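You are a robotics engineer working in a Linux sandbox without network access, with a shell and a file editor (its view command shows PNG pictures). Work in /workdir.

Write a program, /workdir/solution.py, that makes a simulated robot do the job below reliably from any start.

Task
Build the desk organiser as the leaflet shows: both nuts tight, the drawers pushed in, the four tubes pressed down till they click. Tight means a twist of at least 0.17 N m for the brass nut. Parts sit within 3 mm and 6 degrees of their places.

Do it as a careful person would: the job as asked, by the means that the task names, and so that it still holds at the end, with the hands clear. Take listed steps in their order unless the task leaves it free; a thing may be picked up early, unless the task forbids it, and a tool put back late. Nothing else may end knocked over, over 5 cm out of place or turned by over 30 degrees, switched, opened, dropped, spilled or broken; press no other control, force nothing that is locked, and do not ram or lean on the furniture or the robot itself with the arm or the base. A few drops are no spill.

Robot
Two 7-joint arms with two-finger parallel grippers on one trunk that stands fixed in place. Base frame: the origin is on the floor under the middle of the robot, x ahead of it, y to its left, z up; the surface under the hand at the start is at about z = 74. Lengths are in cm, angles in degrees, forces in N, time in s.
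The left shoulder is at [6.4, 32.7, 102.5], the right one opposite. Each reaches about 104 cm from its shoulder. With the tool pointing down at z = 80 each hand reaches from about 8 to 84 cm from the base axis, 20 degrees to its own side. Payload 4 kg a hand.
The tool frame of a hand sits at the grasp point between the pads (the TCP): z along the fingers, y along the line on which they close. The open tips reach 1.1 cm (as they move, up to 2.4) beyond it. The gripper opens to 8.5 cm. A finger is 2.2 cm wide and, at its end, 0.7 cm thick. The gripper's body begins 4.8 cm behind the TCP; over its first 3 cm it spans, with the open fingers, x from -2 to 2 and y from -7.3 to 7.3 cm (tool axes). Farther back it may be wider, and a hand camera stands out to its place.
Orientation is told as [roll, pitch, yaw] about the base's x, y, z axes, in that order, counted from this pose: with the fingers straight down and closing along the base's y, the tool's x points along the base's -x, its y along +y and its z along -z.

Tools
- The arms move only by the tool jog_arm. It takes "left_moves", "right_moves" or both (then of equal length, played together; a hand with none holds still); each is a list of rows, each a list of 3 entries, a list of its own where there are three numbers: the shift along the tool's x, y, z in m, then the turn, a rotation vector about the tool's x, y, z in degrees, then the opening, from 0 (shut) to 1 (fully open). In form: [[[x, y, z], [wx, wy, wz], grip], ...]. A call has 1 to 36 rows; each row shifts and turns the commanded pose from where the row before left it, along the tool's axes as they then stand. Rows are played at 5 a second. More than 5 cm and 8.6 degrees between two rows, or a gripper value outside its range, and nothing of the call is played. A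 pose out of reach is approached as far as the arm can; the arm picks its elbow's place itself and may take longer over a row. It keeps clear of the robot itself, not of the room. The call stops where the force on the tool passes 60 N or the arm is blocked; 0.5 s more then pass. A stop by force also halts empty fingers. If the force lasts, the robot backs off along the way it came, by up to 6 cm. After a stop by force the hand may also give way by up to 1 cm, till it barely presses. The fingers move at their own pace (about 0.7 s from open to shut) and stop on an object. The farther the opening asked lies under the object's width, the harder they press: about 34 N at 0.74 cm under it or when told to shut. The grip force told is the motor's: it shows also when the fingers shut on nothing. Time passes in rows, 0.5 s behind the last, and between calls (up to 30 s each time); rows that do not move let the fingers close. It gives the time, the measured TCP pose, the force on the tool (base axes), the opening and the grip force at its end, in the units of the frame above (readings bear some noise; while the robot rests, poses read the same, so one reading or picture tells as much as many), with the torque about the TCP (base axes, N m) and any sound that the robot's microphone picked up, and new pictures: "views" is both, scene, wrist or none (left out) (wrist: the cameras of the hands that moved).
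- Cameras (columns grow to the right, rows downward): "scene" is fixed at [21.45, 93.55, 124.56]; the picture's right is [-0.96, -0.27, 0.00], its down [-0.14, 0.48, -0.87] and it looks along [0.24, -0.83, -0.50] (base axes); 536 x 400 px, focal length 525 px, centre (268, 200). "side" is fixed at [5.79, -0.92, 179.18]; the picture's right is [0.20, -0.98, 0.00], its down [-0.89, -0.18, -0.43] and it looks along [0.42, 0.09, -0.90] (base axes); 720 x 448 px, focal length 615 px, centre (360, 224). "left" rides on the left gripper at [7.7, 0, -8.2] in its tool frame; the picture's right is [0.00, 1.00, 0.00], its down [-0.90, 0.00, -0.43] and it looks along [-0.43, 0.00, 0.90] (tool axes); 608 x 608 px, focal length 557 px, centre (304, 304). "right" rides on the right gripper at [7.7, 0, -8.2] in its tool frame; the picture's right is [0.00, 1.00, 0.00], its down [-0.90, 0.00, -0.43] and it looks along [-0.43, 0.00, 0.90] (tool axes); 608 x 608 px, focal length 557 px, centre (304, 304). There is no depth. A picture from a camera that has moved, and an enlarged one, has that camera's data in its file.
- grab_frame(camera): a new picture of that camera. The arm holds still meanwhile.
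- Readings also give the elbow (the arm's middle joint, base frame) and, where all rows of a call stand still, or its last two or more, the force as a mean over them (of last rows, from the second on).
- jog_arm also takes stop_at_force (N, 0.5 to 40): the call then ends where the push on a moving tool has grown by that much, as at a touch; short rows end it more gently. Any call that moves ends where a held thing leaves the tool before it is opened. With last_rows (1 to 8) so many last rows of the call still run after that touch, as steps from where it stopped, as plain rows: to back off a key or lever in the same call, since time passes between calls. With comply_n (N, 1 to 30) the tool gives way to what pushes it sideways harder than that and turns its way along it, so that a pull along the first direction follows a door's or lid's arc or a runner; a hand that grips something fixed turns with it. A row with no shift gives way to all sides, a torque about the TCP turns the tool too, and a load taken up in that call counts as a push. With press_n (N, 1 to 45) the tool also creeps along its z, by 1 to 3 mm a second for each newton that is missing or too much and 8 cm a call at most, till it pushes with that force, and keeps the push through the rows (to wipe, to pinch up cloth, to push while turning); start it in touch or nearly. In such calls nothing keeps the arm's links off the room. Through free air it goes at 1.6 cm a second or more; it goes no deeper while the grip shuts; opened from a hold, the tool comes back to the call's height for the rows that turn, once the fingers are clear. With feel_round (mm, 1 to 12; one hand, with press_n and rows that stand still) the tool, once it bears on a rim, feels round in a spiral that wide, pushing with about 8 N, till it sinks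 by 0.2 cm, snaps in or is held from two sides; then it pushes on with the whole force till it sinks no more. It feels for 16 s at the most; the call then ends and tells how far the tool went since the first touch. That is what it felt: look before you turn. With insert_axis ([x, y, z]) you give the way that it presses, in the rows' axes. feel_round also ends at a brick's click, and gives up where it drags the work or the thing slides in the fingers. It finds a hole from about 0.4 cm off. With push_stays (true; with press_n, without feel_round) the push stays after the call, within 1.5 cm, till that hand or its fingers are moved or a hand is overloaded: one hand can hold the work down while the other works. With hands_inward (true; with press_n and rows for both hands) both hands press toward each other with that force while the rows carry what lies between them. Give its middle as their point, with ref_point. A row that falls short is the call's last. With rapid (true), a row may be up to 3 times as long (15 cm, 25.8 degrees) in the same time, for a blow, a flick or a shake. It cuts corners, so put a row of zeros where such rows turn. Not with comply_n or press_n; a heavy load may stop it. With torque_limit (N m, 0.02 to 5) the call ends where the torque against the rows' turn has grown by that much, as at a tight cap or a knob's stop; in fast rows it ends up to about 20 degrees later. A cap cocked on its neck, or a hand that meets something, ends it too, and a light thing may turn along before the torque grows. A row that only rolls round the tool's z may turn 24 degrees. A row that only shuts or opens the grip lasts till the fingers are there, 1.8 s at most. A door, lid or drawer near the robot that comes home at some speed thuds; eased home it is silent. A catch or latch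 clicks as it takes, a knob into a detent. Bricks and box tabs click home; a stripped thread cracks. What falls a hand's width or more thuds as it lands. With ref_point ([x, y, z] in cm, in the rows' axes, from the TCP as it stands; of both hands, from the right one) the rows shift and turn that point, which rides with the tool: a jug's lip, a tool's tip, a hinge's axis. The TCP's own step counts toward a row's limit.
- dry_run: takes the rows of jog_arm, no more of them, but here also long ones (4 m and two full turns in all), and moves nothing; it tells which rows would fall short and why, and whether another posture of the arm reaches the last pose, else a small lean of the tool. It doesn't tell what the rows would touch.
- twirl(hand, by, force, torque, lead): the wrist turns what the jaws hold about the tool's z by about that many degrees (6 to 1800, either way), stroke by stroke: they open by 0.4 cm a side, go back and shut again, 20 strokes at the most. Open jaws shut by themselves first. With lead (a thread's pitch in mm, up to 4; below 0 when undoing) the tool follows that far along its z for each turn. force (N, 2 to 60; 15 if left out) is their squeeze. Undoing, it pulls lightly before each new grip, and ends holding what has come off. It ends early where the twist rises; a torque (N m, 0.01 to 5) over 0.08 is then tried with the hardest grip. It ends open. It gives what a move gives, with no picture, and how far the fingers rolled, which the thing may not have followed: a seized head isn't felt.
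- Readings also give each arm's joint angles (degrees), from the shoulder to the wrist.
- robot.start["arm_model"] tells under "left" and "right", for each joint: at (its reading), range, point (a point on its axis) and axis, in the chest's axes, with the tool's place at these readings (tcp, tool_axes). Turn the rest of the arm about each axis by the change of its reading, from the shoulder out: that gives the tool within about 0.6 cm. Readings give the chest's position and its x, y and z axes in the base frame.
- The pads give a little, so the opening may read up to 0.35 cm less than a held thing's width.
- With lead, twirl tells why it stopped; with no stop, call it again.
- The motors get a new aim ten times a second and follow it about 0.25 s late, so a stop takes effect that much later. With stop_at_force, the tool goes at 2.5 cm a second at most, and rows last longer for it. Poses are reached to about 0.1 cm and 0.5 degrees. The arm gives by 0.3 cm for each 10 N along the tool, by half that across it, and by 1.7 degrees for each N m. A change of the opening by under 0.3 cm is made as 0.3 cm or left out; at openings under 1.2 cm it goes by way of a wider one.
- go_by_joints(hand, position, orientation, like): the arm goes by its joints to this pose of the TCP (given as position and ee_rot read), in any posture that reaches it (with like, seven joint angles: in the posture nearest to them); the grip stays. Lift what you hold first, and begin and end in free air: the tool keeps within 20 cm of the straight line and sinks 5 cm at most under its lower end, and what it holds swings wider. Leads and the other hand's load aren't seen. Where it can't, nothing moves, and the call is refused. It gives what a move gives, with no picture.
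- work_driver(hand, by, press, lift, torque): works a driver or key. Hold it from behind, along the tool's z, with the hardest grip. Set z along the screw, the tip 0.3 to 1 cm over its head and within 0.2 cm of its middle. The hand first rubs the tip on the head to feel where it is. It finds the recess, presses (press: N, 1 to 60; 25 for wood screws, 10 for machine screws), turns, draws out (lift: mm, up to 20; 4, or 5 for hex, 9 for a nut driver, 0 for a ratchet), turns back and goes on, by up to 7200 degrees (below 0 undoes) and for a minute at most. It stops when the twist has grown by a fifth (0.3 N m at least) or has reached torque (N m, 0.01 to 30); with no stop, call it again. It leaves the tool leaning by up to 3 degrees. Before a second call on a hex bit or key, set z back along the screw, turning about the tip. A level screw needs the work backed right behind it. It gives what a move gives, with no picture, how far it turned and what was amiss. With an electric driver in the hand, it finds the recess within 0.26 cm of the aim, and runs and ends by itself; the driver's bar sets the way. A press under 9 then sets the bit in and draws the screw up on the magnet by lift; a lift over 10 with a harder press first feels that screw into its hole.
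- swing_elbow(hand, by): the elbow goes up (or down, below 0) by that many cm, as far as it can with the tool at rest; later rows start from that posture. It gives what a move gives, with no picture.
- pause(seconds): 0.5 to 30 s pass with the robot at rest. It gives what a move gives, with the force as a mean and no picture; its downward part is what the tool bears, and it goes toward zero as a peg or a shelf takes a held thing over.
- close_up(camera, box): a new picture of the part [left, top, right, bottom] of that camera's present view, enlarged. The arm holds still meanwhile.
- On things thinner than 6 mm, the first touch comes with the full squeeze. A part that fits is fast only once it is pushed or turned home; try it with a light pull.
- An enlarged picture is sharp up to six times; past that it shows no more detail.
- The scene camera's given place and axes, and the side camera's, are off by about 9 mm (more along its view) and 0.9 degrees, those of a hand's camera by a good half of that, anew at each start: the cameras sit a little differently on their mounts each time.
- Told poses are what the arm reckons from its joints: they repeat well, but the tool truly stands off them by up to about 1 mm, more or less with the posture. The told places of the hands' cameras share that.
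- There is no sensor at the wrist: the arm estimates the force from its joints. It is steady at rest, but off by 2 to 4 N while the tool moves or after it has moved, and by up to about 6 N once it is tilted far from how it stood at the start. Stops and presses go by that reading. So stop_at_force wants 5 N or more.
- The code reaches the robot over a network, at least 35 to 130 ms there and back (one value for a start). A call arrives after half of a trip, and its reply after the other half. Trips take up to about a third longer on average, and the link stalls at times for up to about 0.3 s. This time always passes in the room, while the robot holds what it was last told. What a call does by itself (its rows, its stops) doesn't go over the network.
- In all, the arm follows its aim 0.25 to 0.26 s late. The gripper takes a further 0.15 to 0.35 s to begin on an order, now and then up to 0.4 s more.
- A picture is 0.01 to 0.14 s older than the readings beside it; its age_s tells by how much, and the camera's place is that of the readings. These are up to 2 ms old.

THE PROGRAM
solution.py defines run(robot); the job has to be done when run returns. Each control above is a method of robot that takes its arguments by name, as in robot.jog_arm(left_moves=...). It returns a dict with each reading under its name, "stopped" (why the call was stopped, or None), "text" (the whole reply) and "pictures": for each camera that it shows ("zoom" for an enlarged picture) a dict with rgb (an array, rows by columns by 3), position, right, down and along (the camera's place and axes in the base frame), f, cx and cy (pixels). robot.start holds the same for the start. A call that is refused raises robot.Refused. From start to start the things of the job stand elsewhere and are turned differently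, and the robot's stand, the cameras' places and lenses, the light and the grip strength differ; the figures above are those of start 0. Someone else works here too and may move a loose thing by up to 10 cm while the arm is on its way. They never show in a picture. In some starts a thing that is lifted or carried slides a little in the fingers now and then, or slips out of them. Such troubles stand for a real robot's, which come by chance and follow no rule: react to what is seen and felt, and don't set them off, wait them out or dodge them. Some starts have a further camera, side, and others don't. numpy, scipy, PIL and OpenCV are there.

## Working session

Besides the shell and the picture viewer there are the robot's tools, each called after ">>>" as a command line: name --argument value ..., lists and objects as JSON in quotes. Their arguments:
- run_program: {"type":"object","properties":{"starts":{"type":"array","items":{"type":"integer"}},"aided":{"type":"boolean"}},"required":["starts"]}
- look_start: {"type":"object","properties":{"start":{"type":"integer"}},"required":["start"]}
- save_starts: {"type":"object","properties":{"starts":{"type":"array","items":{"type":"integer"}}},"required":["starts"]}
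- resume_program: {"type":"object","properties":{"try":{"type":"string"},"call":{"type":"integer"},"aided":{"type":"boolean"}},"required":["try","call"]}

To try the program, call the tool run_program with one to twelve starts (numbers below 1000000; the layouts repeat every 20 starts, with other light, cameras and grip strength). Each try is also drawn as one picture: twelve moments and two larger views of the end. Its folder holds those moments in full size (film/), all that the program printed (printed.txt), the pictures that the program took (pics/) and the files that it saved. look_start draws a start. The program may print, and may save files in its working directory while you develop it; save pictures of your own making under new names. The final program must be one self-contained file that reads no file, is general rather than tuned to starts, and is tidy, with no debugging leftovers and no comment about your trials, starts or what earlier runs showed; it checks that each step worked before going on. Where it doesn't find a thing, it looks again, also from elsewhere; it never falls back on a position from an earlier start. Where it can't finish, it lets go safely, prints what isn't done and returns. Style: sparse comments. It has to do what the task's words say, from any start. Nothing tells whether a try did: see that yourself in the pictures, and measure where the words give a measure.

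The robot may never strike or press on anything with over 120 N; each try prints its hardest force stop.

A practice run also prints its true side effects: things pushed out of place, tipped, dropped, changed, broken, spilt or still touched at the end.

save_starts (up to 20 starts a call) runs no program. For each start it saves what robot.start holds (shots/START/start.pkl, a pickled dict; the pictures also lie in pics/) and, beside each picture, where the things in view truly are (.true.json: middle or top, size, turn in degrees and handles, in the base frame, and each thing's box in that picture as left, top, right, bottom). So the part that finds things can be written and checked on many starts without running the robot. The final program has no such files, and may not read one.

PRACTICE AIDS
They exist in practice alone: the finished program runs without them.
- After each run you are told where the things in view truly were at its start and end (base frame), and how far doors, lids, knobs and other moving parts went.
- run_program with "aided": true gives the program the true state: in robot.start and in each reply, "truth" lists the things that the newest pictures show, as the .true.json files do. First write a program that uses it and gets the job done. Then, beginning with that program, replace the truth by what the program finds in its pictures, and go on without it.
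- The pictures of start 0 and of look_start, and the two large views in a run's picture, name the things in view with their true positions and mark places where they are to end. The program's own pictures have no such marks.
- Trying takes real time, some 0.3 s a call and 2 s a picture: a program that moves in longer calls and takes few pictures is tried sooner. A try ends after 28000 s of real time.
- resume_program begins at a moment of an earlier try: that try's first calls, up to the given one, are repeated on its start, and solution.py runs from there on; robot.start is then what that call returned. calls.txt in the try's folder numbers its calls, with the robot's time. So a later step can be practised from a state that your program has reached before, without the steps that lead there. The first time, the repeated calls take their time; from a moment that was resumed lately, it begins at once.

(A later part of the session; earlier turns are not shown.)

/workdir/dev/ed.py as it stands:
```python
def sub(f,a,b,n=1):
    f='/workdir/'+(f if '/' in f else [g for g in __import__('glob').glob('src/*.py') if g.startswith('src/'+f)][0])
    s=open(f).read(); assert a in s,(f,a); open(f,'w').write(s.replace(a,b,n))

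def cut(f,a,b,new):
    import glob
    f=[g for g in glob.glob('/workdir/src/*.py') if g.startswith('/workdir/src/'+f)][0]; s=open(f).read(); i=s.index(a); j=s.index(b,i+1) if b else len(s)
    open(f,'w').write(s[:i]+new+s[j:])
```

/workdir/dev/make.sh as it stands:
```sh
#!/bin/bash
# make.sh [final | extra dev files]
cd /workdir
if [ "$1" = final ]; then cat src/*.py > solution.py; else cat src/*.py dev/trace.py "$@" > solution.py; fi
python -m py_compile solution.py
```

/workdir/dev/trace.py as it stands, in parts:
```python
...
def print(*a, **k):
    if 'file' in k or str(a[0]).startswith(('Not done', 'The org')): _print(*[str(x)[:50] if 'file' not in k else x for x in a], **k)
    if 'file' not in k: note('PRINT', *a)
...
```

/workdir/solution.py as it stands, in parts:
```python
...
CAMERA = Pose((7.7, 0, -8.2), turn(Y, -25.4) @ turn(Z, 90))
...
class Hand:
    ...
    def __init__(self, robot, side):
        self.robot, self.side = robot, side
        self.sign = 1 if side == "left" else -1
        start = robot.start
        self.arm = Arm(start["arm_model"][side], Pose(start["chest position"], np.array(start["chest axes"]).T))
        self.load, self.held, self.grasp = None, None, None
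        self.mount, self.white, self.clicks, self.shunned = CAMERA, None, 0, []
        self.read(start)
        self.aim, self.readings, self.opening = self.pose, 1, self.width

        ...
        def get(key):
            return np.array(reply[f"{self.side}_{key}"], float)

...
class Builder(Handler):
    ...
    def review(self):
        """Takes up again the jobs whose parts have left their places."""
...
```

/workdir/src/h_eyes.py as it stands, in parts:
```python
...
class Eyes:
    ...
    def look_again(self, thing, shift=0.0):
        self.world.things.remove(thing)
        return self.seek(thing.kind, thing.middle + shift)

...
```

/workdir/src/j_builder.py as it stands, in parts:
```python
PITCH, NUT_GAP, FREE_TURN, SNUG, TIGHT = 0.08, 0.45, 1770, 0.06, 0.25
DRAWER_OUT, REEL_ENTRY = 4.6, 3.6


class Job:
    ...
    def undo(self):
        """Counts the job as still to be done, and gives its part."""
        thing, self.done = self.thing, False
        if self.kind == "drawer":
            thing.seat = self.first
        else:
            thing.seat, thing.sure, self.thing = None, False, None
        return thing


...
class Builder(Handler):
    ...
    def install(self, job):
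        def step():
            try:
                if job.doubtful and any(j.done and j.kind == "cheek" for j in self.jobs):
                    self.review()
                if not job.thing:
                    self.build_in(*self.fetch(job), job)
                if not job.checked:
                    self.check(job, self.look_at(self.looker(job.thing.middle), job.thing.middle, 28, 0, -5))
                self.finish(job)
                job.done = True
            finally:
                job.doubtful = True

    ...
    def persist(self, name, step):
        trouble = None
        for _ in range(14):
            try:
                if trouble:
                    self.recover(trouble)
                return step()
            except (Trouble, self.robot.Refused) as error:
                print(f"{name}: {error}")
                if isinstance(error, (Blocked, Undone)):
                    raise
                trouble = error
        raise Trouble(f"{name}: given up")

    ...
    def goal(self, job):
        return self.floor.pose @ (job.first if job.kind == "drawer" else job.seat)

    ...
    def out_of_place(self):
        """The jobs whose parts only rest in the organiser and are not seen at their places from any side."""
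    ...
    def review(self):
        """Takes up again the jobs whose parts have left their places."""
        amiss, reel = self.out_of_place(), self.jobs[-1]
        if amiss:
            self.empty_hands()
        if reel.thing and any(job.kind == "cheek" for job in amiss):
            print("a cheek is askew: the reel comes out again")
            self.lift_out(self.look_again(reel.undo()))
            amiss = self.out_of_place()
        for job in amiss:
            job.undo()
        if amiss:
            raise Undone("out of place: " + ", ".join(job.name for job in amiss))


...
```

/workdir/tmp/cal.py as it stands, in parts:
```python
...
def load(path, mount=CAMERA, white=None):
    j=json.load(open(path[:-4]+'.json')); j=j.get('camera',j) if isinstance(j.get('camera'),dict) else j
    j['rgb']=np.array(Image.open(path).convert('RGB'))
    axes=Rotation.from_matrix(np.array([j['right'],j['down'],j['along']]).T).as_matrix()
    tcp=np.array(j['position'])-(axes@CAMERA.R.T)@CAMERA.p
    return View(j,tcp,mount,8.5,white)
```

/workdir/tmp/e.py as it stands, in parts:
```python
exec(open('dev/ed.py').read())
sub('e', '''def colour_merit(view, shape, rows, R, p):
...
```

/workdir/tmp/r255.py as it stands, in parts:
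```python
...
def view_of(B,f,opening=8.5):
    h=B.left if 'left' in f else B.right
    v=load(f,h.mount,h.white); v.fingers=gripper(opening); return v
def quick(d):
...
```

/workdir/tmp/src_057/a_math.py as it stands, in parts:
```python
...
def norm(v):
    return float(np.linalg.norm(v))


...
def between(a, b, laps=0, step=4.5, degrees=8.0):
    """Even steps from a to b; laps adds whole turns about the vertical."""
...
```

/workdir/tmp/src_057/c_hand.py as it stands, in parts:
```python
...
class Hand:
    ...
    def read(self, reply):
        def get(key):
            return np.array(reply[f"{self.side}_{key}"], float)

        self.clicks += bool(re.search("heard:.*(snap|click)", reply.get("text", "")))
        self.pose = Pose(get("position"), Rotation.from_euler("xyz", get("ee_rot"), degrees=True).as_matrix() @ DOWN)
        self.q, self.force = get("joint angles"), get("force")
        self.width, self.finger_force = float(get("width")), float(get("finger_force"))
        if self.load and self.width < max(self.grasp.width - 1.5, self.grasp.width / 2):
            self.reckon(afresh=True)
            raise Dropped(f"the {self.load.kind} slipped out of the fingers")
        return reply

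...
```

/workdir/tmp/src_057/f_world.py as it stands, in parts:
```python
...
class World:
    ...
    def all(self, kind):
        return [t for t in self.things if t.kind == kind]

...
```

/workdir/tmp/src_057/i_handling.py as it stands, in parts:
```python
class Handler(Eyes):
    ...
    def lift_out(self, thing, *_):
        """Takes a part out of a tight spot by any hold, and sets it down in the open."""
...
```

>>> run_program --starts '[1061,1062,1063,1064,1065,1075]' --aided true

```text
start 1061: the program ran to its end; ended at 438 s after 275 calls; force stops 0; side effects: none; picture: runs/061_start1061/film.png
truly, at the start (base frame, cm): organiser floor middle [59.6, -0.5, 77.6], turned -92.0 degrees; handled deck middle [45.0, 1.0, 77.9], turned -90.0 degrees; side wall middle [61.2, 37.8, 77.4], turned -89.0 degrees; side wall middle [61.3, 33.3, 77.4], turned -89.0 degrees; side wall middle [61.4, 28.8, 77.4], turned -89.0 degrees; little drawer middle [46.0, -23.0, 77.2], turned -112.0 degrees; little drawer middle [54.2, -37.5, 77.2], turned -71.0 degrees; forked cheek middle [49.7, 37.6, 77.1], turned -89.0 degrees; forked cheek middle [49.8, 33.1, 77.1], turned -89.0 degrees; tape reel middle [49.1, 24.0, 76.9], turned -89.0 degrees; note divider middle [61.6, 22.3, 78.6], turned -89.0 degrees; brass nut middle [43.6, 40.1, 76.0], turned 16.0 degrees; brass nut middle [45.7, 29.5, 76.0], turned 168.0 degrees; pencil tube middle [65.2, -31.2, 79.4], turned 92.0 degrees; pencil tube middle [64.8, -20.0, 79.4], turned 92.0 degrees; pencil tube middle [65.0, -25.6, 77.9], turned 92.0 degrees
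truly, at the end (base frame, cm): organiser floor middle [59.6, -0.5, 77.6], turned -92.0 degrees; handled deck middle [60.5, -0.5, 83.4], turned -92.0 degrees; side wall middle [60.8, 9.5, 77.4], turned -92.0 degrees; side wall middle [60.5, -0.5, 77.4], turned -92.0 degrees; side wall middle [60.2, -10.5, 77.4], turned -92.0 degrees; little drawer middle [46.0, -23.0, 77.2], turned -112.0 degrees; little drawer middle [54.2, -37.5, 77.2], turned -71.0 degrees; forked cheek middle [60.3, -6.1, 82.2], turned -92.0 degrees; forked cheek middle [60.4, -3.3, 82.2], turned -92.0 degrees; tape reel middle [60.3, -4.7, 83.5], turned -91.0 degrees; note divider middle [60.2, -8.7, 83.7], turned -91.0 degrees; brass nut middle [43.6, 40.1, 76.0], turned 16.0 degrees; brass nut middle [45.7, 29.5, 76.0], turned 168.0 degrees; pencil tube middle [65.2, -31.2, 79.4], turned 92.0 degrees; pencil tube middle [64.8, -20.0, 79.4], turned 92.0 degrees; pencil tube middle [65.0, -25.6, 77.9], turned 92.0 degrees
The organiser is built.

start 1062: the program ran to its end; ended at 1160 s after 556 calls; force stops 0; side effects: none; picture: runs/061_start1062/film.png
truly, at the start (base frame, cm): organiser floor middle [65.6, 1.0, 77.6], turned -90.0 degrees; handled deck middle [50.0, 1.0, 77.9], turned -90.0 degrees; side wall middle [66.3, 37.2, 77.4], turned -87.0 degrees; side wall middle [66.5, 32.7, 77.4], turned -87.0 degrees; side wall middle [66.8, 28.3, 77.4], turned -87.0 degrees; little drawer middle [55.2, -22.9, 77.2], turned -86.0 degrees; little drawer middle [52.4, -38.3, 77.2], turned 106.0 degrees; forked cheek middle [54.8, 36.7, 77.1], turned -87.0 degrees; forked cheek middle [55.1, 32.2, 77.1], turned -87.0 degrees; tape reel middle [54.5, 23.1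, 76.9], turned -87.0 degrees; note divider middle [67.1, 21.8, 78.6], turned -87.0 degrees; brass nut middle [48.8, 37.0, 76.0], turned 84.0 degrees; brass nut middle [47.7, 29.3, 76.0], turned 93.0 degrees; pencil tube middle [70.4, -30.8, 79.4], turned 94.0 degrees; pencil tube middle [69.7, -19.6, 79.4], turned 94.0 degrees; pencil tube middle [70.1, -25.2, 77.9], turned 94.0 degrees
truly, at the end (base frame, cm): organiser floor middle [65.7, 1.0, 77.6], turned -90.0 degrees; handled deck middle [66.5, 1.1, 83.4], turned -90.0 degrees; side wall middle [66.5, 11.1, 77.4], turned -90.0 degrees; side wall middle [66.5, 1.1, 77.4], turned -90.0 degrees; side wall middle [66.5, -8.9, 77.4], turned -90.0 degrees; little drawer middle [55.2, -22.9, 77.2], turned -86.0 degrees; little drawer middle [52.4, -38.3, 77.2], turned 106.0 degrees; forked cheek middle [66.5, -4.5, 82.2], turned -90.0 degrees; forked cheek middle [66.5, -1.7, 82.2], turned -90.0 degrees; tape reel middle [66.5, -3.0, 83.5], turned -89.0 degrees; note divider middle [66.5, -7.1, 83.7], turned -90.0 degrees; brass nut middle [48.8, 37.0, 76.0], turned 84.0 degrees; brass nut middle [47.7, 29.3, 76.0], turned 93.0 degrees; pencil tube middle [70.4, -30.8, 79.4], turned 94.0 degrees; pencil tube middle [69.7, -19.6, 79.4], turned 94.0 degrees; pencil tube middle [70.1, -25.2, 77.9], turned 94.0 degrees
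The organiser is built.

start 1063: the program ran to its end; ended at 873 s after 472 calls; force stops 0; side effects: none; picture: runs/061_start1063/film.png
truly, at the start (base frame, cm): organiser floor middle [60.6, 1.0, 77.6], turned -90.0 degrees; handled deck middle [45.0, 1.0, 77.9], turned -90.0 degrees; side wall middle [61.9, 36.8, 77.4], turned -97.0 degrees; side wall middle [61.3, 32.4, 77.4], turned -97.0 degrees; side wall middle [60.8, 27.9, 77.4], turned -97.0 degrees; little drawer middle [42.2, -23.7, 77.2], turned -116.0 degrees; little drawer middle [54.3, -37.3, 77.2], turned -37.0 degrees; forked cheek middle [50.5, 38.2, 77.1], turned -97.0 degrees; forked cheek middle [49.9, 33.8, 77.1], turned -97.0 degrees; tape reel middle [47.8, 24.9, 76.9], turned -97.0 degrees; note divider middle [60.0, 21.4, 78.6], turned -97.0 degrees; brass nut middle [44.7, 34.6, 76.0], turned -154.0 degrees; brass nut middle [43.0, 29.9, 76.0], turned -109.0 degrees; pencil tube middle [75.9, -29.6, 75.5], turned 96.0 degrees; pencil tube middle [62.3, -19.4, 79.4], turned 97.0 degrees; pencil tube middle [63.0, -24.9, 77.9], turned 97.0 degrees
truly, at the end (base frame, cm): organiser floor middle [60.7, 1.0, 77.6], turned -90.0 degrees; handled deck middle [61.5, 1.1, 83.4], turned -90.0 degrees; side wall middle [61.5, 11.1, 77.4], turned -90.0 degrees; side wall middle [61.5, 1.1, 77.4], turned -90.0 degrees; side wall middle [61.5, -8.9, 77.4], turned -90.0 degrees; little drawer middle [42.2, -23.7, 77.2], turned -116.0 degrees; little drawer middle [54.3, -37.3, 77.2], turned -37.0 degrees; forked cheek middle [61.5, -4.5, 82.2], turned -90.0 degrees; forked cheek middle [61.5, -1.7, 82.2], turned -90.0 degrees; tape reel middle [61.5, -3.1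, 83.5], turned -90.0 degrees; note divider middle [61.5, -7.1, 83.7], turned -90.0 degrees; brass nut middle [44.7, 34.6, 76.0], turned -154.0 degrees; brass nut middle [43.0, 29.9, 76.0], turned -109.0 degrees; pencil tube middle [75.9, -29.6, 75.5], turned 96.0 degrees; pencil tube middle [62.3, -19.4, 79.4], turned 97.0 degrees; pencil tube middle [63.0, -24.9, 77.9], turned 97.0 degrees
The organiser is built.

start 1064: the program ran to its end; ended at 789 s after 411 calls; force stops 0; side effects: none; picture: runs/061_start1064/film.png
truly, at the start (base frame, cm): organiser floor middle [55.3, 12.4, 77.6], turned -94.0 degrees; handled deck middle [40.0, 11.0, 77.9], turned -90.0 degrees; side wall middle [57.8, 48.3, 77.4], turned -89.0 degrees; side wall middle [57.9, 43.8, 77.4], turned -89.0 degrees; side wall middle [58.0, 39.3, 77.4], turned -89.0 degrees; little drawer middle [44.3, -11.4, 77.2], turned -90.0 degrees; little drawer middle [46.1, -30.1, 77.1], turned 26.0 degrees; forked cheek middle [46.3, 48.1, 77.1], turned -89.0 degrees; forked cheek middle [46.4, 43.6, 77.1], turned -89.0 degrees; tape reel middle [45.6, 34.5, 76.9], turned -89.0 degrees; note divider middle [58.1, 32.8, 78.6], turned -89.0 degrees; brass nut middle [40.2, 48.1, 76.0], turned 108.0 degrees; brass nut middle [39.0, 40.9, 76.0], turned 91.0 degrees; pencil tube middle [59.0, -20.3, 79.4], turned 90.0 degrees; pencil tube middle [59.0, -9.1, 79.4], turned 90.0 degrees; pencil tube middle [59.0, -14.7, 77.9], turned 90.0 degrees
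truly, at the end (base frame, cm): organiser floor middle [55.3, 12.5, 77.6], turned -94.0 degrees; handled deck middle [56.2, 12.4, 83.4], turned -94.0 degrees; side wall middle [56.8, 22.4, 77.4], turned -94.0 degrees; side wall middle [56.2, 12.4, 77.4], turned -94.0 degrees; side wall middle [55.6, 2.4, 77.4], turned -94.0 degrees; little drawer middle [44.3, -11.4, 77.2], turned -90.0 degrees; little drawer middle [46.1, -30.1, 77.1], turned 26.0 degrees; forked cheek middle [55.8, 6.8, 82.2], turned -94.0 degrees; forked cheek middle [56.1, 9.6, 82.2], turned 86.0 degrees; tape reel middle [56.0, 8.2, 83.5], turned -94.0 degrees; note divider middle [55.7, 4.2, 83.7], turned -94.0 degrees; brass nut middle [40.2, 48.1, 76.0], turned 108.0 degrees; brass nut middle [38.9, 40.9, 76.0], turned 91.0 degrees; pencil tube middle [59.0, -20.3, 79.4], turned 90.0 degrees; pencil tube middle [59.0, -9.1, 79.4], turned 90.0 degrees; pencil tube middle [59.0, -14.7, 77.9], turned 90.0 degrees
The organiser is built.

start 1065: the program ran to its end; ended at 7686 s after 3079 calls; force stops 1, the hardest at 60 N; side effects: none; picture: runs/061_start1065/film.png
truly, at the start (base frame, cm): organiser floor middle [64.8, 0.8, 77.6], turned -88.0 degrees; handled deck middle [49.3, 0.9, 77.9], turned -95.0 degrees; side wall middle [66.5, 37.2, 77.4], turned -93.0 degrees; side wall middle [66.3, 32.7, 77.4], turned -93.0 degrees; side wall middle [66.1, 28.2, 77.4], turned -93.0 degrees; little drawer middle [54.3, -21.4, 77.2], turned -90.0 degrees; little drawer middle [54.3, -33.6, 77.2], turned -90.0 degrees; forked cheek middle [55.1, 37.8, 77.1], turned -93.0 degrees; forked cheek middle [54.8, 33.3, 77.1], turned -93.0 degrees; tape reel middle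 [53.4, 24.3, 76.9], turned -93.0 degrees; note divider middle [65.8, 21.8, 78.6], turned -93.0 degrees; brass nut middle [47.5, 37.1, 76.0], turned 87.0 degrees; brass nut middle [48.2, 41.0, 76.0], turned -13.0 degrees; pencil tube middle [69.0, -30.3, 79.4], turned 90.0 degrees; pencil tube middle [69.0, -19.1, 79.4], turned 90.0 degrees; pencil tube middle [54.0, -43.4, 75.5], turned 177.0 degrees
truly, at the end (base frame, cm): organiser floor middle [65.6, -2.5, 77.6], turned -88.0 degrees; handled deck middle [66.5, -2.5, 83.4], turned -88.0 degrees; side wall middle [66.2, 7.5, 77.4], turned -88.0 degrees; side wall middle [66.5, -2.5, 77.4], turned -88.0 degrees; side wall middle [66.7, -12.5, 77.4], turned -88.0 degrees; little drawer middle [54.3, -21.5, 77.2], turned -90.0 degrees; little drawer middle [54.3, -33.7, 77.2], turned -90.0 degrees; forked cheek middle [49.4, -3.2, 76.6], turned 92.0 degrees; forked cheek middle [66.6, -5.3, 82.2], turned 92.0 degrees; tape reel middle [47.2, 0.0, 75.9], turned -40.0 degrees; note divider middle [66.7, -10.7, 83.7], turned -88.0 degrees; brass nut middle [47.5, 37.1, 76.0], turned 87.0 degrees; brass nut middle [48.2, 41.0, 76.0], turned -13.0 degrees; pencil tube middle [69.0, -30.4, 79.4], turned 90.0 degrees; pencil tube middle [69.0, -19.2, 79.4], turned 90.0 degrees; pencil tube middle [54.0, -43.4, 75.5], turned 177.0 degrees
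Not done: outer cheek, divider, reel

start 1075: the program ran to its end; ended at 5338 s after 1808 calls; force stops 0; side effects: none; picture: runs/061_start1075/film.png
truly, at the start (base frame, cm): organiser floor middle [61.9, 1.7, 77.6], turned -87.0 degrees; handled deck middle [45.0, 1.0, 77.9], turned -90.0 degrees; side wall middle [63.4, 38.2, 77.4], turned -95.0 degrees; side wall middle [63.0, 33.7, 77.4], turned -95.0 degrees; side wall middle [62.7, 29.2, 77.4], turned -95.0 degrees; little drawer middle [44.2, -24.1, 77.2], turned -44.0 degrees; little drawer middle [49.2, -39.3, 77.2], turned -76.0 degrees; forked cheek middle [52.0, 39.1, 77.1], turned -95.0 degrees; forked cheek middle [51.6, 34.6, 77.1], turned -95.0 degrees; tape reel middle [49.8, 25.8, 76.9], turned -95.0 degrees; note divider middle [62.1, 22.7, 78.6], turned -95.0 degrees; brass nut middle [46.6, 36.5, 76.0], turned 171.0 degrees; brass nut middle [43.9, 32.8, 76.0], turned 85.0 degrees; pencil tube middle [65.6, -29.0, 79.4], turned 100.0 degrees; pencil tube middle [63.8, -18.0, 79.4], turned 100.0 degrees; pencil tube middle [58.7, -41.5, 75.5], turned -81.0 degrees
truly, at the end (base frame, cm): organiser floor middle [61.9, 1.8, 77.6], turned -87.0 degrees; handled deck middle [62.7, 1.9, 83.4], turned -87.0 degrees; side wall middle [62.3, 11.8, 77.4], turned -87.0 degrees; side wall middle [62.7, 1.8, 77.4], turned -87.0 degrees; side wall middle [63.2, -8.2, 77.4], turned -87.0 degrees; little drawer middle [44.2, -24.1, 77.2], turned -44.0 degrees; little drawer middle [45.1, 9.0, 75.9], turned -90.0 degrees; forked cheek middle [62.8, -1.1, 87.4], turned 93.0 degrees; forked cheek middle [62.8, -0.9, 82.2], turned -87.0 degrees; tape reel middle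 [44.9, -1.3, 76.4], turned 0.0 degrees; note divider middle [63.1, -6.4, 83.7], turned -87.0 degrees; brass nut middle [46.6, 36.5, 76.0], turned 171.0 degrees; brass nut middle [43.9, 32.8, 76.0], turned 85.0 degrees; pencil tube middle [65.6, -29.0, 79.4], turned 100.0 degrees; pencil tube middle [63.8, -18.0, 79.4], turned 100.0 degrees; pencil tube middle [58.7, -41.5, 75.5], turned -81.0 degrees
Not done: outer cheek, reel
```

```bash
cd /workdir; dev/make.sh final; for r in 1061 1062 1063 1064 1065 1075; do echo "== $r"; grep "PRINT" runs/061_start$r/log.txt | sed 's/PRINT //' | cut -c1-110 | head -$([ $r -ge 1065 ] && echo 34 || echo 14); done
```

```text
== 1061
[248 c144 cpu37] HARNESS deck [0.25 0.   0.  ] 1.77
[263 c157 cpu38] inner cheek: the cheek slipped out of the fingers
[392 c249 cpu52] HARNESS aim 0.28
[409 c261 cpu52] HARNESS found at 0.02
[438 c275 cpu53] The organiser is built.
== 1062
[243 c127 cpu38] deck: the deck lies otherwise than it seemed
[265 c144 cpu39] HARNESS deck [0.  0.2 0. ] 0.81
[280 c157 cpu41] inner cheek: the cheek slipped out of the fingers
[414 c248 cpu52] reel: the reel slipped out of the fingers
[602 c330 cpu83] reel: no loose reel is to be seen
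[842 c420 cpu115] reel: no loose reel is to be seen
[1126 c534 cpu154] HARNESS tip 0.27
[1160 c556 cpu155] The organiser is built.
== 1063
[237 c135 cpu35] HARNESS deck [0.   0.16 0.  ] 0.86
[331 c210 cpu45] HARNESS tip 0.27
[374 c237 cpu46] a cheek is askew: the reel comes out again
[486 c285 cpu56] last look: out of place: inner cheek
[872 c472 cpu157] The organiser is built.
== 1064
[326 c145 cpu100] deck: the deck lies otherwise than it seemed
[345 c162 cpu101] HARNESS deck [ 0.  -0.2  0. ] 1.82
[435 c238 cpu109] HARNESS tip 0.27
[467 c252 cpu110] reel: the reel does not go into its place
[509 c277 cpu112] reel: out of place: inner cheek
[789 c411 cpu168] The organiser is built.
== 1065
[253 c135 cpu35] HARNESS deck [0.25 0.   0.  ] 1.82
[256 c138 cpu36] deck: the organiser is not where it was
[284 c154 cpu39] deck: the organiser is not to be seen
[495 c277 cpu63] HARNESS tip 0.3
[534 c299 cpu63] reel: the reel does not sit at its place
[568 c316 cpu65] reel: out of place: inner cheek, outer cheek
[906 c411 cpu303] inner cheek: the fingers met something on their way to the cheek
[1181 c492 cpu399] inner cheek: the fingers missed the cheek
[1917 c719 cpu734] inner cheek: no way to hold the inner cheek was found
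[2306 c840 cpu899] outer cheek: no way to hold the outer cheek was found
[2645 c956 cpu1039] inner cheek: no way to hold the inner cheek was found
[2991 c1070 cpu1205] outer cheek: no way to hold the outer cheek was found
[3354 c1183 cpu1371] inner cheek: the right hand was stopped on its way
[3410 c1212 cpu1375] inner cheek: the cheek does not go into its place
[3420 c1220 cpu1377] inner cheek: the cheek has turned in the fingers
[3659 c1299 cpu1433] inner cheek: the cheek does not go into its place
[3668 c1307 cpu1434] inner cheek: the cheek has turned in the fingers
[3776 c1360 cpu1449] inner cheek: the cheek does not go into its place
[3904 c1421 cpu1464] inner cheek: the left hand was stopped on its way
[3913 c1429 cpu1464] inner cheek: the left hand was stopped on its way
[3921 c1437 cpu1465] inner cheek: the cheek has turned in the fingers
[4006 c1478 cpu1479] inner cheek: the cheek has turned in the fingers
[4031 c1493 cpu1482] inner cheek: the cheek has turned in the fingers
[4223 c1563 cpu1526] inner cheek: the cheek has turned in the fingers
[4624 c1686 cpu1666] inner cheek: the cheek has turned in the fingers
[4741 c1754 cpu1684] outer cheek: out of place: inner cheek, divider
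[4785 c1776 cpu1688] inner cheek: the cheek has turned in the fingers
[4802 c1786 cpu1690] inner cheek: the cheek has turned in the fingers
[4929 c1843 cpu1700] inner cheek: the cheek does not go into its place
[4940 c1852 cpu1701] inner cheek: the cheek has turned in the fingers
[4986 c1882 cpu1710] inner cheek: the right hand was stopped on its way
[5055 c1915 cpu1728] inner cheek: the cheek has turned in the fingers
[5073 c1927 cpu1730] inner cheek: the cheek has turned in the fingers
[5136 c1965 cpu1743] inner cheek: the cheek has turned in the fingers
== 1075
[243 c138 cpu36] HARNESS deck [ 0.  -0.2  0. ] 1.78
[246 c141 cpu37] deck: the organiser is not where it was
[267 c155 cpu40] deck: the organiser is not to be seen
[462 c277 cpu62] HARNESS tip 0.27
[477 c289 cpu63] reel: the reel does not sit at its place
[505 c304 cpu64] reel: out of place: inner cheek
[526 c315 cpu65] inner cheek: out of place: outer cheek
[1274 c533 cpu320] inner cheek: the fingers missed the cheek
[1299 c540 cpu340] inner cheek: the cheek lies otherwise than it seemed
[1358 c559 cpu363] inner cheek: the fingers missed the cheek
[1580 c667 cpu401] inner cheek: the cheek does not go into its place
[1591 c676 cpu402] inner cheek: the cheek has turned in the fingers
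[1634 c707 cpu409] inner cheek: the cheek has turned in the fingers
[1677 c738 cpu417] inner cheek: the cheek has turned in the fingers
[1719 c769 cpu424] inner cheek: the cheek has turned in the fingers
[1761 c800 cpu432] inner cheek: the cheek has turned in the fingers
[2215 c969 cpu610] outer cheek: the cheek lies otherwise than it seemed
[2257 c986 cpu631] outer cheek: the fingers missed the cheek
[2628 c1094 cpu779] outer cheek: no way to hold the outer cheek was found
[2971 c1180 cpu1021] outer cheek: no way to hold the outer cheek was found
[3844 c1410 cpu1388] outer cheek: the cheek is not where it was
[4264 c1516 cpu1548] outer cheek: the cheek is not where it was
[4636 c1616 cpu1694] outer cheek: the cheek is not where it was
[5089 c1739 cpu1842] outer cheek: the cheek is not where it was
[5182 c1773 cpu1892] outer cheek: no way to hold the outer cheek was found
[5304 c1806 cpu1947] outer cheek: no way to hold the outer cheek was found
[5304 c1806 cpu1947] a part cannot be got at
[5338 c1808 cpu1947] Not done: outer cheek, reel
```

```bash
cd /workdir; grep -n "class .*Trouble\|class Trouble" -A2 src/*.py | head -30; python3 - <<'E'
import pickle,re
print('t' in pickle.load(open('shots/3/start.pkl','rb')))
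exec(open('dev/ed.py').read())
sub('j','DRAWER_OUT, REEL_ENTRY = 4.6, 3.6\n','DRAWER_OUT, REEL_ENTRY, PATIENCE = 4.6, 3.6, 3600\n')
sub('c','''        self.clicks += bool(''','''        self.time = float(reply["t"])
        self.clicks += bool(''')
sub('j','''        def step():
            try:
                if job.doubtful and''','''        def step():
            if max(hand.time for hand in self.hands) > PATIENCE:
                raise Overdue("an hour has not been enough")
            try:
                if job.doubtful and''')
sub('j','(Blocked, Undone))','(Blocked, Undone, Overdue))')
sub('j','''        if reel.thing and any(job.kind == "cheek" for job in amiss):
            print("a cheek is askew: the reel comes out again")
            self.lift_out(self.look_again(reel.undo()))
            amiss = self.out_of_place()
''','''        between = [t for t in self.world.all("reel") if norm(t.middle - self.goal(reel).p) < 3]
        if between and any(job.kind == "cheek" for job in amiss):
            print("a cheek is askew: the reel comes out again")
            if reel.thing:
                reel.undo()
            self.lift_out(self.look_again(between[0]))
            amiss = self.out_of_place()
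''')
sub('j','''        """Counts the job as still to be done, and gives its part."""
        thing, self.done = self.thing, False
        if self.kind == "drawer":
            thing.seat = self.first
        else:
            thing.seat, thing.sure, self.thing = None, False, None
        return thing
''','''        self.done = False
        if self.kind == "drawer":
            self.thing.seat = self.first
        else:
            self.thing.seat, self.thing.sure, self.thing = None, False, None
''')
E
grep -n "reply\[.t.\]\|\['t'\]\|get('t'" dev/trace.py | head -3; grep -n "\.read(" src/*.py
```

```text
src/a_math.py:17:class Trouble(Exception):
src/a_math.py-18-    """A step did not work."""
src/a_math.py-19-
--
src/a_math.py:21:class Dropped(Trouble):
src/a_math.py-22-    """A part has left the fingers."""
src/a_math.py-23-
--
src/a_math.py:25:class Blocked(Trouble):
src/a_math.py-26-    """No hand gets at a part."""
src/a_math.py-27-
--
src/a_math.py:29:class Undone(Trouble):
src/a_math.py-30-    """A part that was built in has left its place."""
src/a_math.py-31-
--
src/a_math.py:33:class Lost(Trouble):
src/a_math.py-34-    """The organiser has moved."""
src/a_math.py-35-
True
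10:    print(f"[{NOW['t']:.0f} c{NOW['calls']} cpu{time.process_time()-T0:.0f}]", *a, file=LOG, flush=True)
20:            NOW['t'] = r.get('t', NOW['t']) or NOW['t']
38:    VIEWS.append(dict(side=self.side, tool=(v.tool.p, v.tool.R), width=self.width, call=NOW['calls'], f=v.f, t=NOW['t'], truth=NOW.get('truth')))
src/c_hand.py:23:        self.read(start)
src/c_hand.py:51:        reply = self.read(getattr(self.robot, control)(hand=self.side, **arguments))
src/c_hand.py:65:            reply = self.read(self.robot.jog_arm(**{self.side + "_moves": self.rows(part)}, **options))
```

```bash
cd /workdir; python3 - <<'E'
exec(open('dev/ed.py').read())
sub('c','self.time = float(reply["t"])','self.time = float(reply.get("t") or self.time)')
sub('c','self.mount, self.white, self.clicks, self.shunned = CAMERA, None, 0, []','self.mount, self.white, self.clicks, self.time, self.shunned = CAMERA, None, 0, 0.0, []')
sub('a','class Lost(Trouble):','''class Overdue(Trouble):
    """The job has taken too long to go on with."""


class Lost(Trouble):''')
E
dev/make.sh final; cp solution.py tmp/final_062.py; diff tmp/final_058.py solution.py | grep -c '^[<>]'; grep -n -i "harness\|trace\|pickle\|open(\|truth" solution.py; python3 - <<'E'
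exec(open('tmp/r255.py').read())
for d,f in (('runs/058_start251','614_right'),('runs/058_start255','683_right')):
    B=quick(d); v=view_of(B,f'{d}/pics/{f}.png')
    B.look_at=lambda *a:v; B.looker=lambda *a:B.left
    B.look_again=lambda t:t; B.lift_out=lambda t:print('lift',t.kind)
    try: print(d,B.review(),B.left.time)
    except Undone as e: print(d,e,[j.name for j in B.jobs if not j.thing])
E
```

```text
116
runs/058_start251 None 0.0
a cheek is askew: the reel comes out again
lift reel
runs/058_start255 out of place: inner cheek, outer cheek ['inner cheek', 'outer cheek', 'reel']
```

>>> run_program --starts '[275,260,261]'

```text
start 275: the program ran to its end; ended at 1300 s after 565 calls; force stops 0; side effects: none; picture: runs/062_start275/film.png
truly, at the start (base frame, cm): organiser floor middle [61.9, 1.7, 77.6], turned -87.0 degrees; handled deck middle [45.0, 1.0, 77.9], turned -90.0 degrees; side wall middle [63.4, 38.2, 77.4], turned -95.0 degrees; side wall middle [63.0, 33.7, 77.4], turned -95.0 degrees; side wall middle [62.7, 29.2, 77.4], turned -95.0 degrees; little drawer middle [44.2, -24.1, 77.2], turned -44.0 degrees; little drawer middle [49.2, -39.3, 77.2], turned -76.0 degrees; forked cheek middle [52.0, 39.1, 77.1], turned -95.0 degrees; forked cheek middle [51.6, 34.6, 77.1], turned -95.0 degrees; tape reel middle [49.8, 25.8, 76.9], turned -95.0 degrees; note divider middle [62.1, 22.7, 78.6], turned -95.0 degrees; brass nut middle [46.6, 36.5, 76.0], turned 171.0 degrees; brass nut middle [43.9, 32.8, 76.0], turned 85.0 degrees; pencil tube middle [65.6, -29.0, 79.4], turned 100.0 degrees; pencil tube middle [63.8, -18.0, 79.4], turned 100.0 degrees; pencil tube middle [58.7, -41.5, 75.5], turned -81.0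 degrees
truly, at the end (base frame, cm): organiser floor middle [62.0, 1.7, 77.6], turned -87.0 degrees; handled deck middle [62.8, 1.7, 83.4], turned -87.0 degrees; side wall middle [62.3, 11.7, 77.4], turned -87.0 degrees; side wall middle [62.8, 1.7, 77.4], turned -87.0 degrees; side wall middle [63.3, -8.3, 77.4], turned -87.0 degrees; little drawer middle [61.4, 6.7, 77.2], turned -87.0 degrees; little drawer middle [61.9, -3.3, 77.2], turned -87.0 degrees; forked cheek middle [63.1, -3.8, 82.2], turned -87.0 degrees; forked cheek middle [63.0, -1.1, 82.2], turned -87.0 degrees; tape reel middle [63.0, -2.4, 83.5], turned -87.0 degrees; note divider middle [63.3, -6.4, 83.7], turned -87.0 degrees; brass nut middle [65.4, -10.1, 81.1], turned -149.0 degrees; brass nut middle [64.3, 13.7, 81.1], turned 48.0 degrees; pencil tube middle [65.1, 9.6, 84.5], turned 148.0 degrees; pencil tube middle [65.3, 4.9, 84.5], turned 133.0 degrees; pencil tube middle [59.7, 9.3, 83.0], turned 19.0 degrees
The organiser is built.

start 260: the program ran to its end; ended at 1333 s after 566 calls; force stops 0; side effects: none; picture: runs/062_start260/film.png
truly, at the start (base frame, cm): organiser floor middle [55.7, 11.0, 77.6], turned -90.0 degrees; handled deck middle [40.0, 11.0, 77.9], turned -90.0 degrees; side wall middle [58.4, 46.7, 77.4], turned -95.0 degrees; side wall middle [58.0, 42.3, 77.4], turned -95.0 degrees; side wall middle [57.5, 37.8, 77.4], turned -95.0 degrees; little drawer middle [43.4, -11.0, 77.2], turned -88.0 degrees; little drawer middle [37.8, -25.2, 77.2], turned -9.0 degrees; forked cheek middle [46.9, 47.8, 77.1], turned -95.0 degrees; forked cheek middle [46.5, 43.4, 77.1], turned -95.0 degrees; tape reel middle [44.7, 34.5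, 76.9], turned -95.0 degrees; note divider middle [56.9, 31.3, 78.6], turned -95.0 degrees; brass nut middle [40.9, 50.7, 76.0], turned -67.0 degrees; brass nut middle [39.2, 38.5, 76.0], turned -10.0 degrees; pencil tube middle [58.4, -19.3, 79.4], turned 92.0 degrees; pencil tube middle [58.0, -8.1, 79.4], turned 92.0 degrees; pencil tube middle [53.6, -33.9, 75.5], turned 149.0 degrees
truly, at the end (base frame, cm): organiser floor middle [55.8, 11.1, 77.6], turned -89.0 degrees; handled deck middle [56.7, 11.2, 83.4], turned -89.0 degrees; side wall middle [56.5, 21.2, 77.4], turned -89.0 degrees; side wall middle [56.7, 11.1, 77.4], turned -89.0 degrees; side wall middle [56.8, 1.2, 77.4], turned -89.0 degrees; little drawer middle [55.4, 16.2, 77.2], turned -89.0 degrees; little drawer middle [55.6, 6.2, 77.2], turned -89.0 degrees; forked cheek middle [56.8, 5.6, 82.2], turned -89.0 degrees; forked cheek middle [56.7, 8.4, 82.2], turned -89.0 degrees; tape reel middle [56.8, 6.9, 83.5], turned -89.0 degrees; note divider middle [56.8, 3.0, 83.7], turned -89.0 degrees; brass nut middle [58.8, -0.7, 81.1], turned -19.0 degrees; brass nut middle [58.5, 23.1, 81.1], turned 178.0 degrees; pencil tube middle [59.2, 18.9, 84.5], turned 92.0 degrees; pencil tube middle [59.3, 14.2, 84.5], turned 134.0 degrees; pencil tube middle [53.8, 18.8, 83.0], turned 32.0 degrees
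The organiser is built.

start 261: the program ran to its end; ended at 1367 s after 557 calls; force stops 0; side effects: none; picture: runs/062_start261/film.png
truly, at the start (base frame, cm): organiser floor middle [59.6, -0.5, 77.6], turned -92.0 degrees; handled deck middle [45.0, 1.0, 77.9], turned -90.0 degrees; side wall middle [61.2, 37.8, 77.4], turned -89.0 degrees; side wall middle [61.3, 33.3, 77.4], turned -89.0 degrees; side wall middle [61.4, 28.8, 77.4], turned -89.0 degrees; little drawer middle [46.0, -23.0, 77.2], turned -112.0 degrees; little drawer middle [54.2, -37.5, 77.2], turned -71.0 degrees; forked cheek middle [49.7, 37.6, 77.1], turned -89.0 degrees; forked cheek middle [49.8, 33.1, 77.1], turned -89.0 degrees; tape reel middle [49.0, 24.1, 76.9], turned -89.0 degrees; note divider middle [61.6, 22.3, 78.6], turned -89.0 degrees; brass nut middle [43.6, 40.1, 76.0], turned 16.0 degrees; brass nut middle [45.7, 29.5, 76.0], turned 168.0 degrees; pencil tube middle [65.2, -31.2, 79.4], turned 92.0 degrees; pencil tube middle [64.8, -20.0, 79.4], turned 92.0 degrees; pencil tube middle [65.0, -25.6, 77.9], turned 92.0 degrees
truly, at the end (base frame, cm): organiser floor middle [59.4, -0.6, 77.6], turned -92.0 degrees; handled deck middle [60.3, -0.6, 83.4], turned -92.0 degrees; side wall middle [60.5, 9.4, 77.4], turned -92.0 degrees; side wall middle [60.2, -0.6, 77.4], turned -92.0 degrees; side wall middle [59.9, -10.6, 77.4], turned -92.0 degrees; little drawer middle [59.2, 4.5, 77.2], turned -92.0 degrees; little drawer middle [58.9, -5.7, 77.2], turned -92.0 degrees; forked cheek middle [60.1, -6.2, 82.2], turned -92.0 degrees; forked cheek middle [60.2, -3.4, 82.2], turned -92.0 degrees; tape reel middle [60.1, -4.8,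 83.5], turned -92.0 degrees; note divider middle [60.0, -8.8, 83.7], turned -91.0 degrees; brass nut middle [61.8, -12.6, 81.1], turned 57.0 degrees; brass nut middle [62.6, 11.2, 81.1], turned -14.0 degrees; pencil tube middle [63.2, 7.0, 84.5], turned 140.0 degrees; pencil tube middle [63.0, 2.3, 84.5], turned 121.0 degrees; pencil tube middle [57.8, 7.2, 83.0], turned 89.0 degrees
outer cheek: the cheek has turned in the fingers
outer cheek: the cheek has turned in the fingers
The organiser is built.
```

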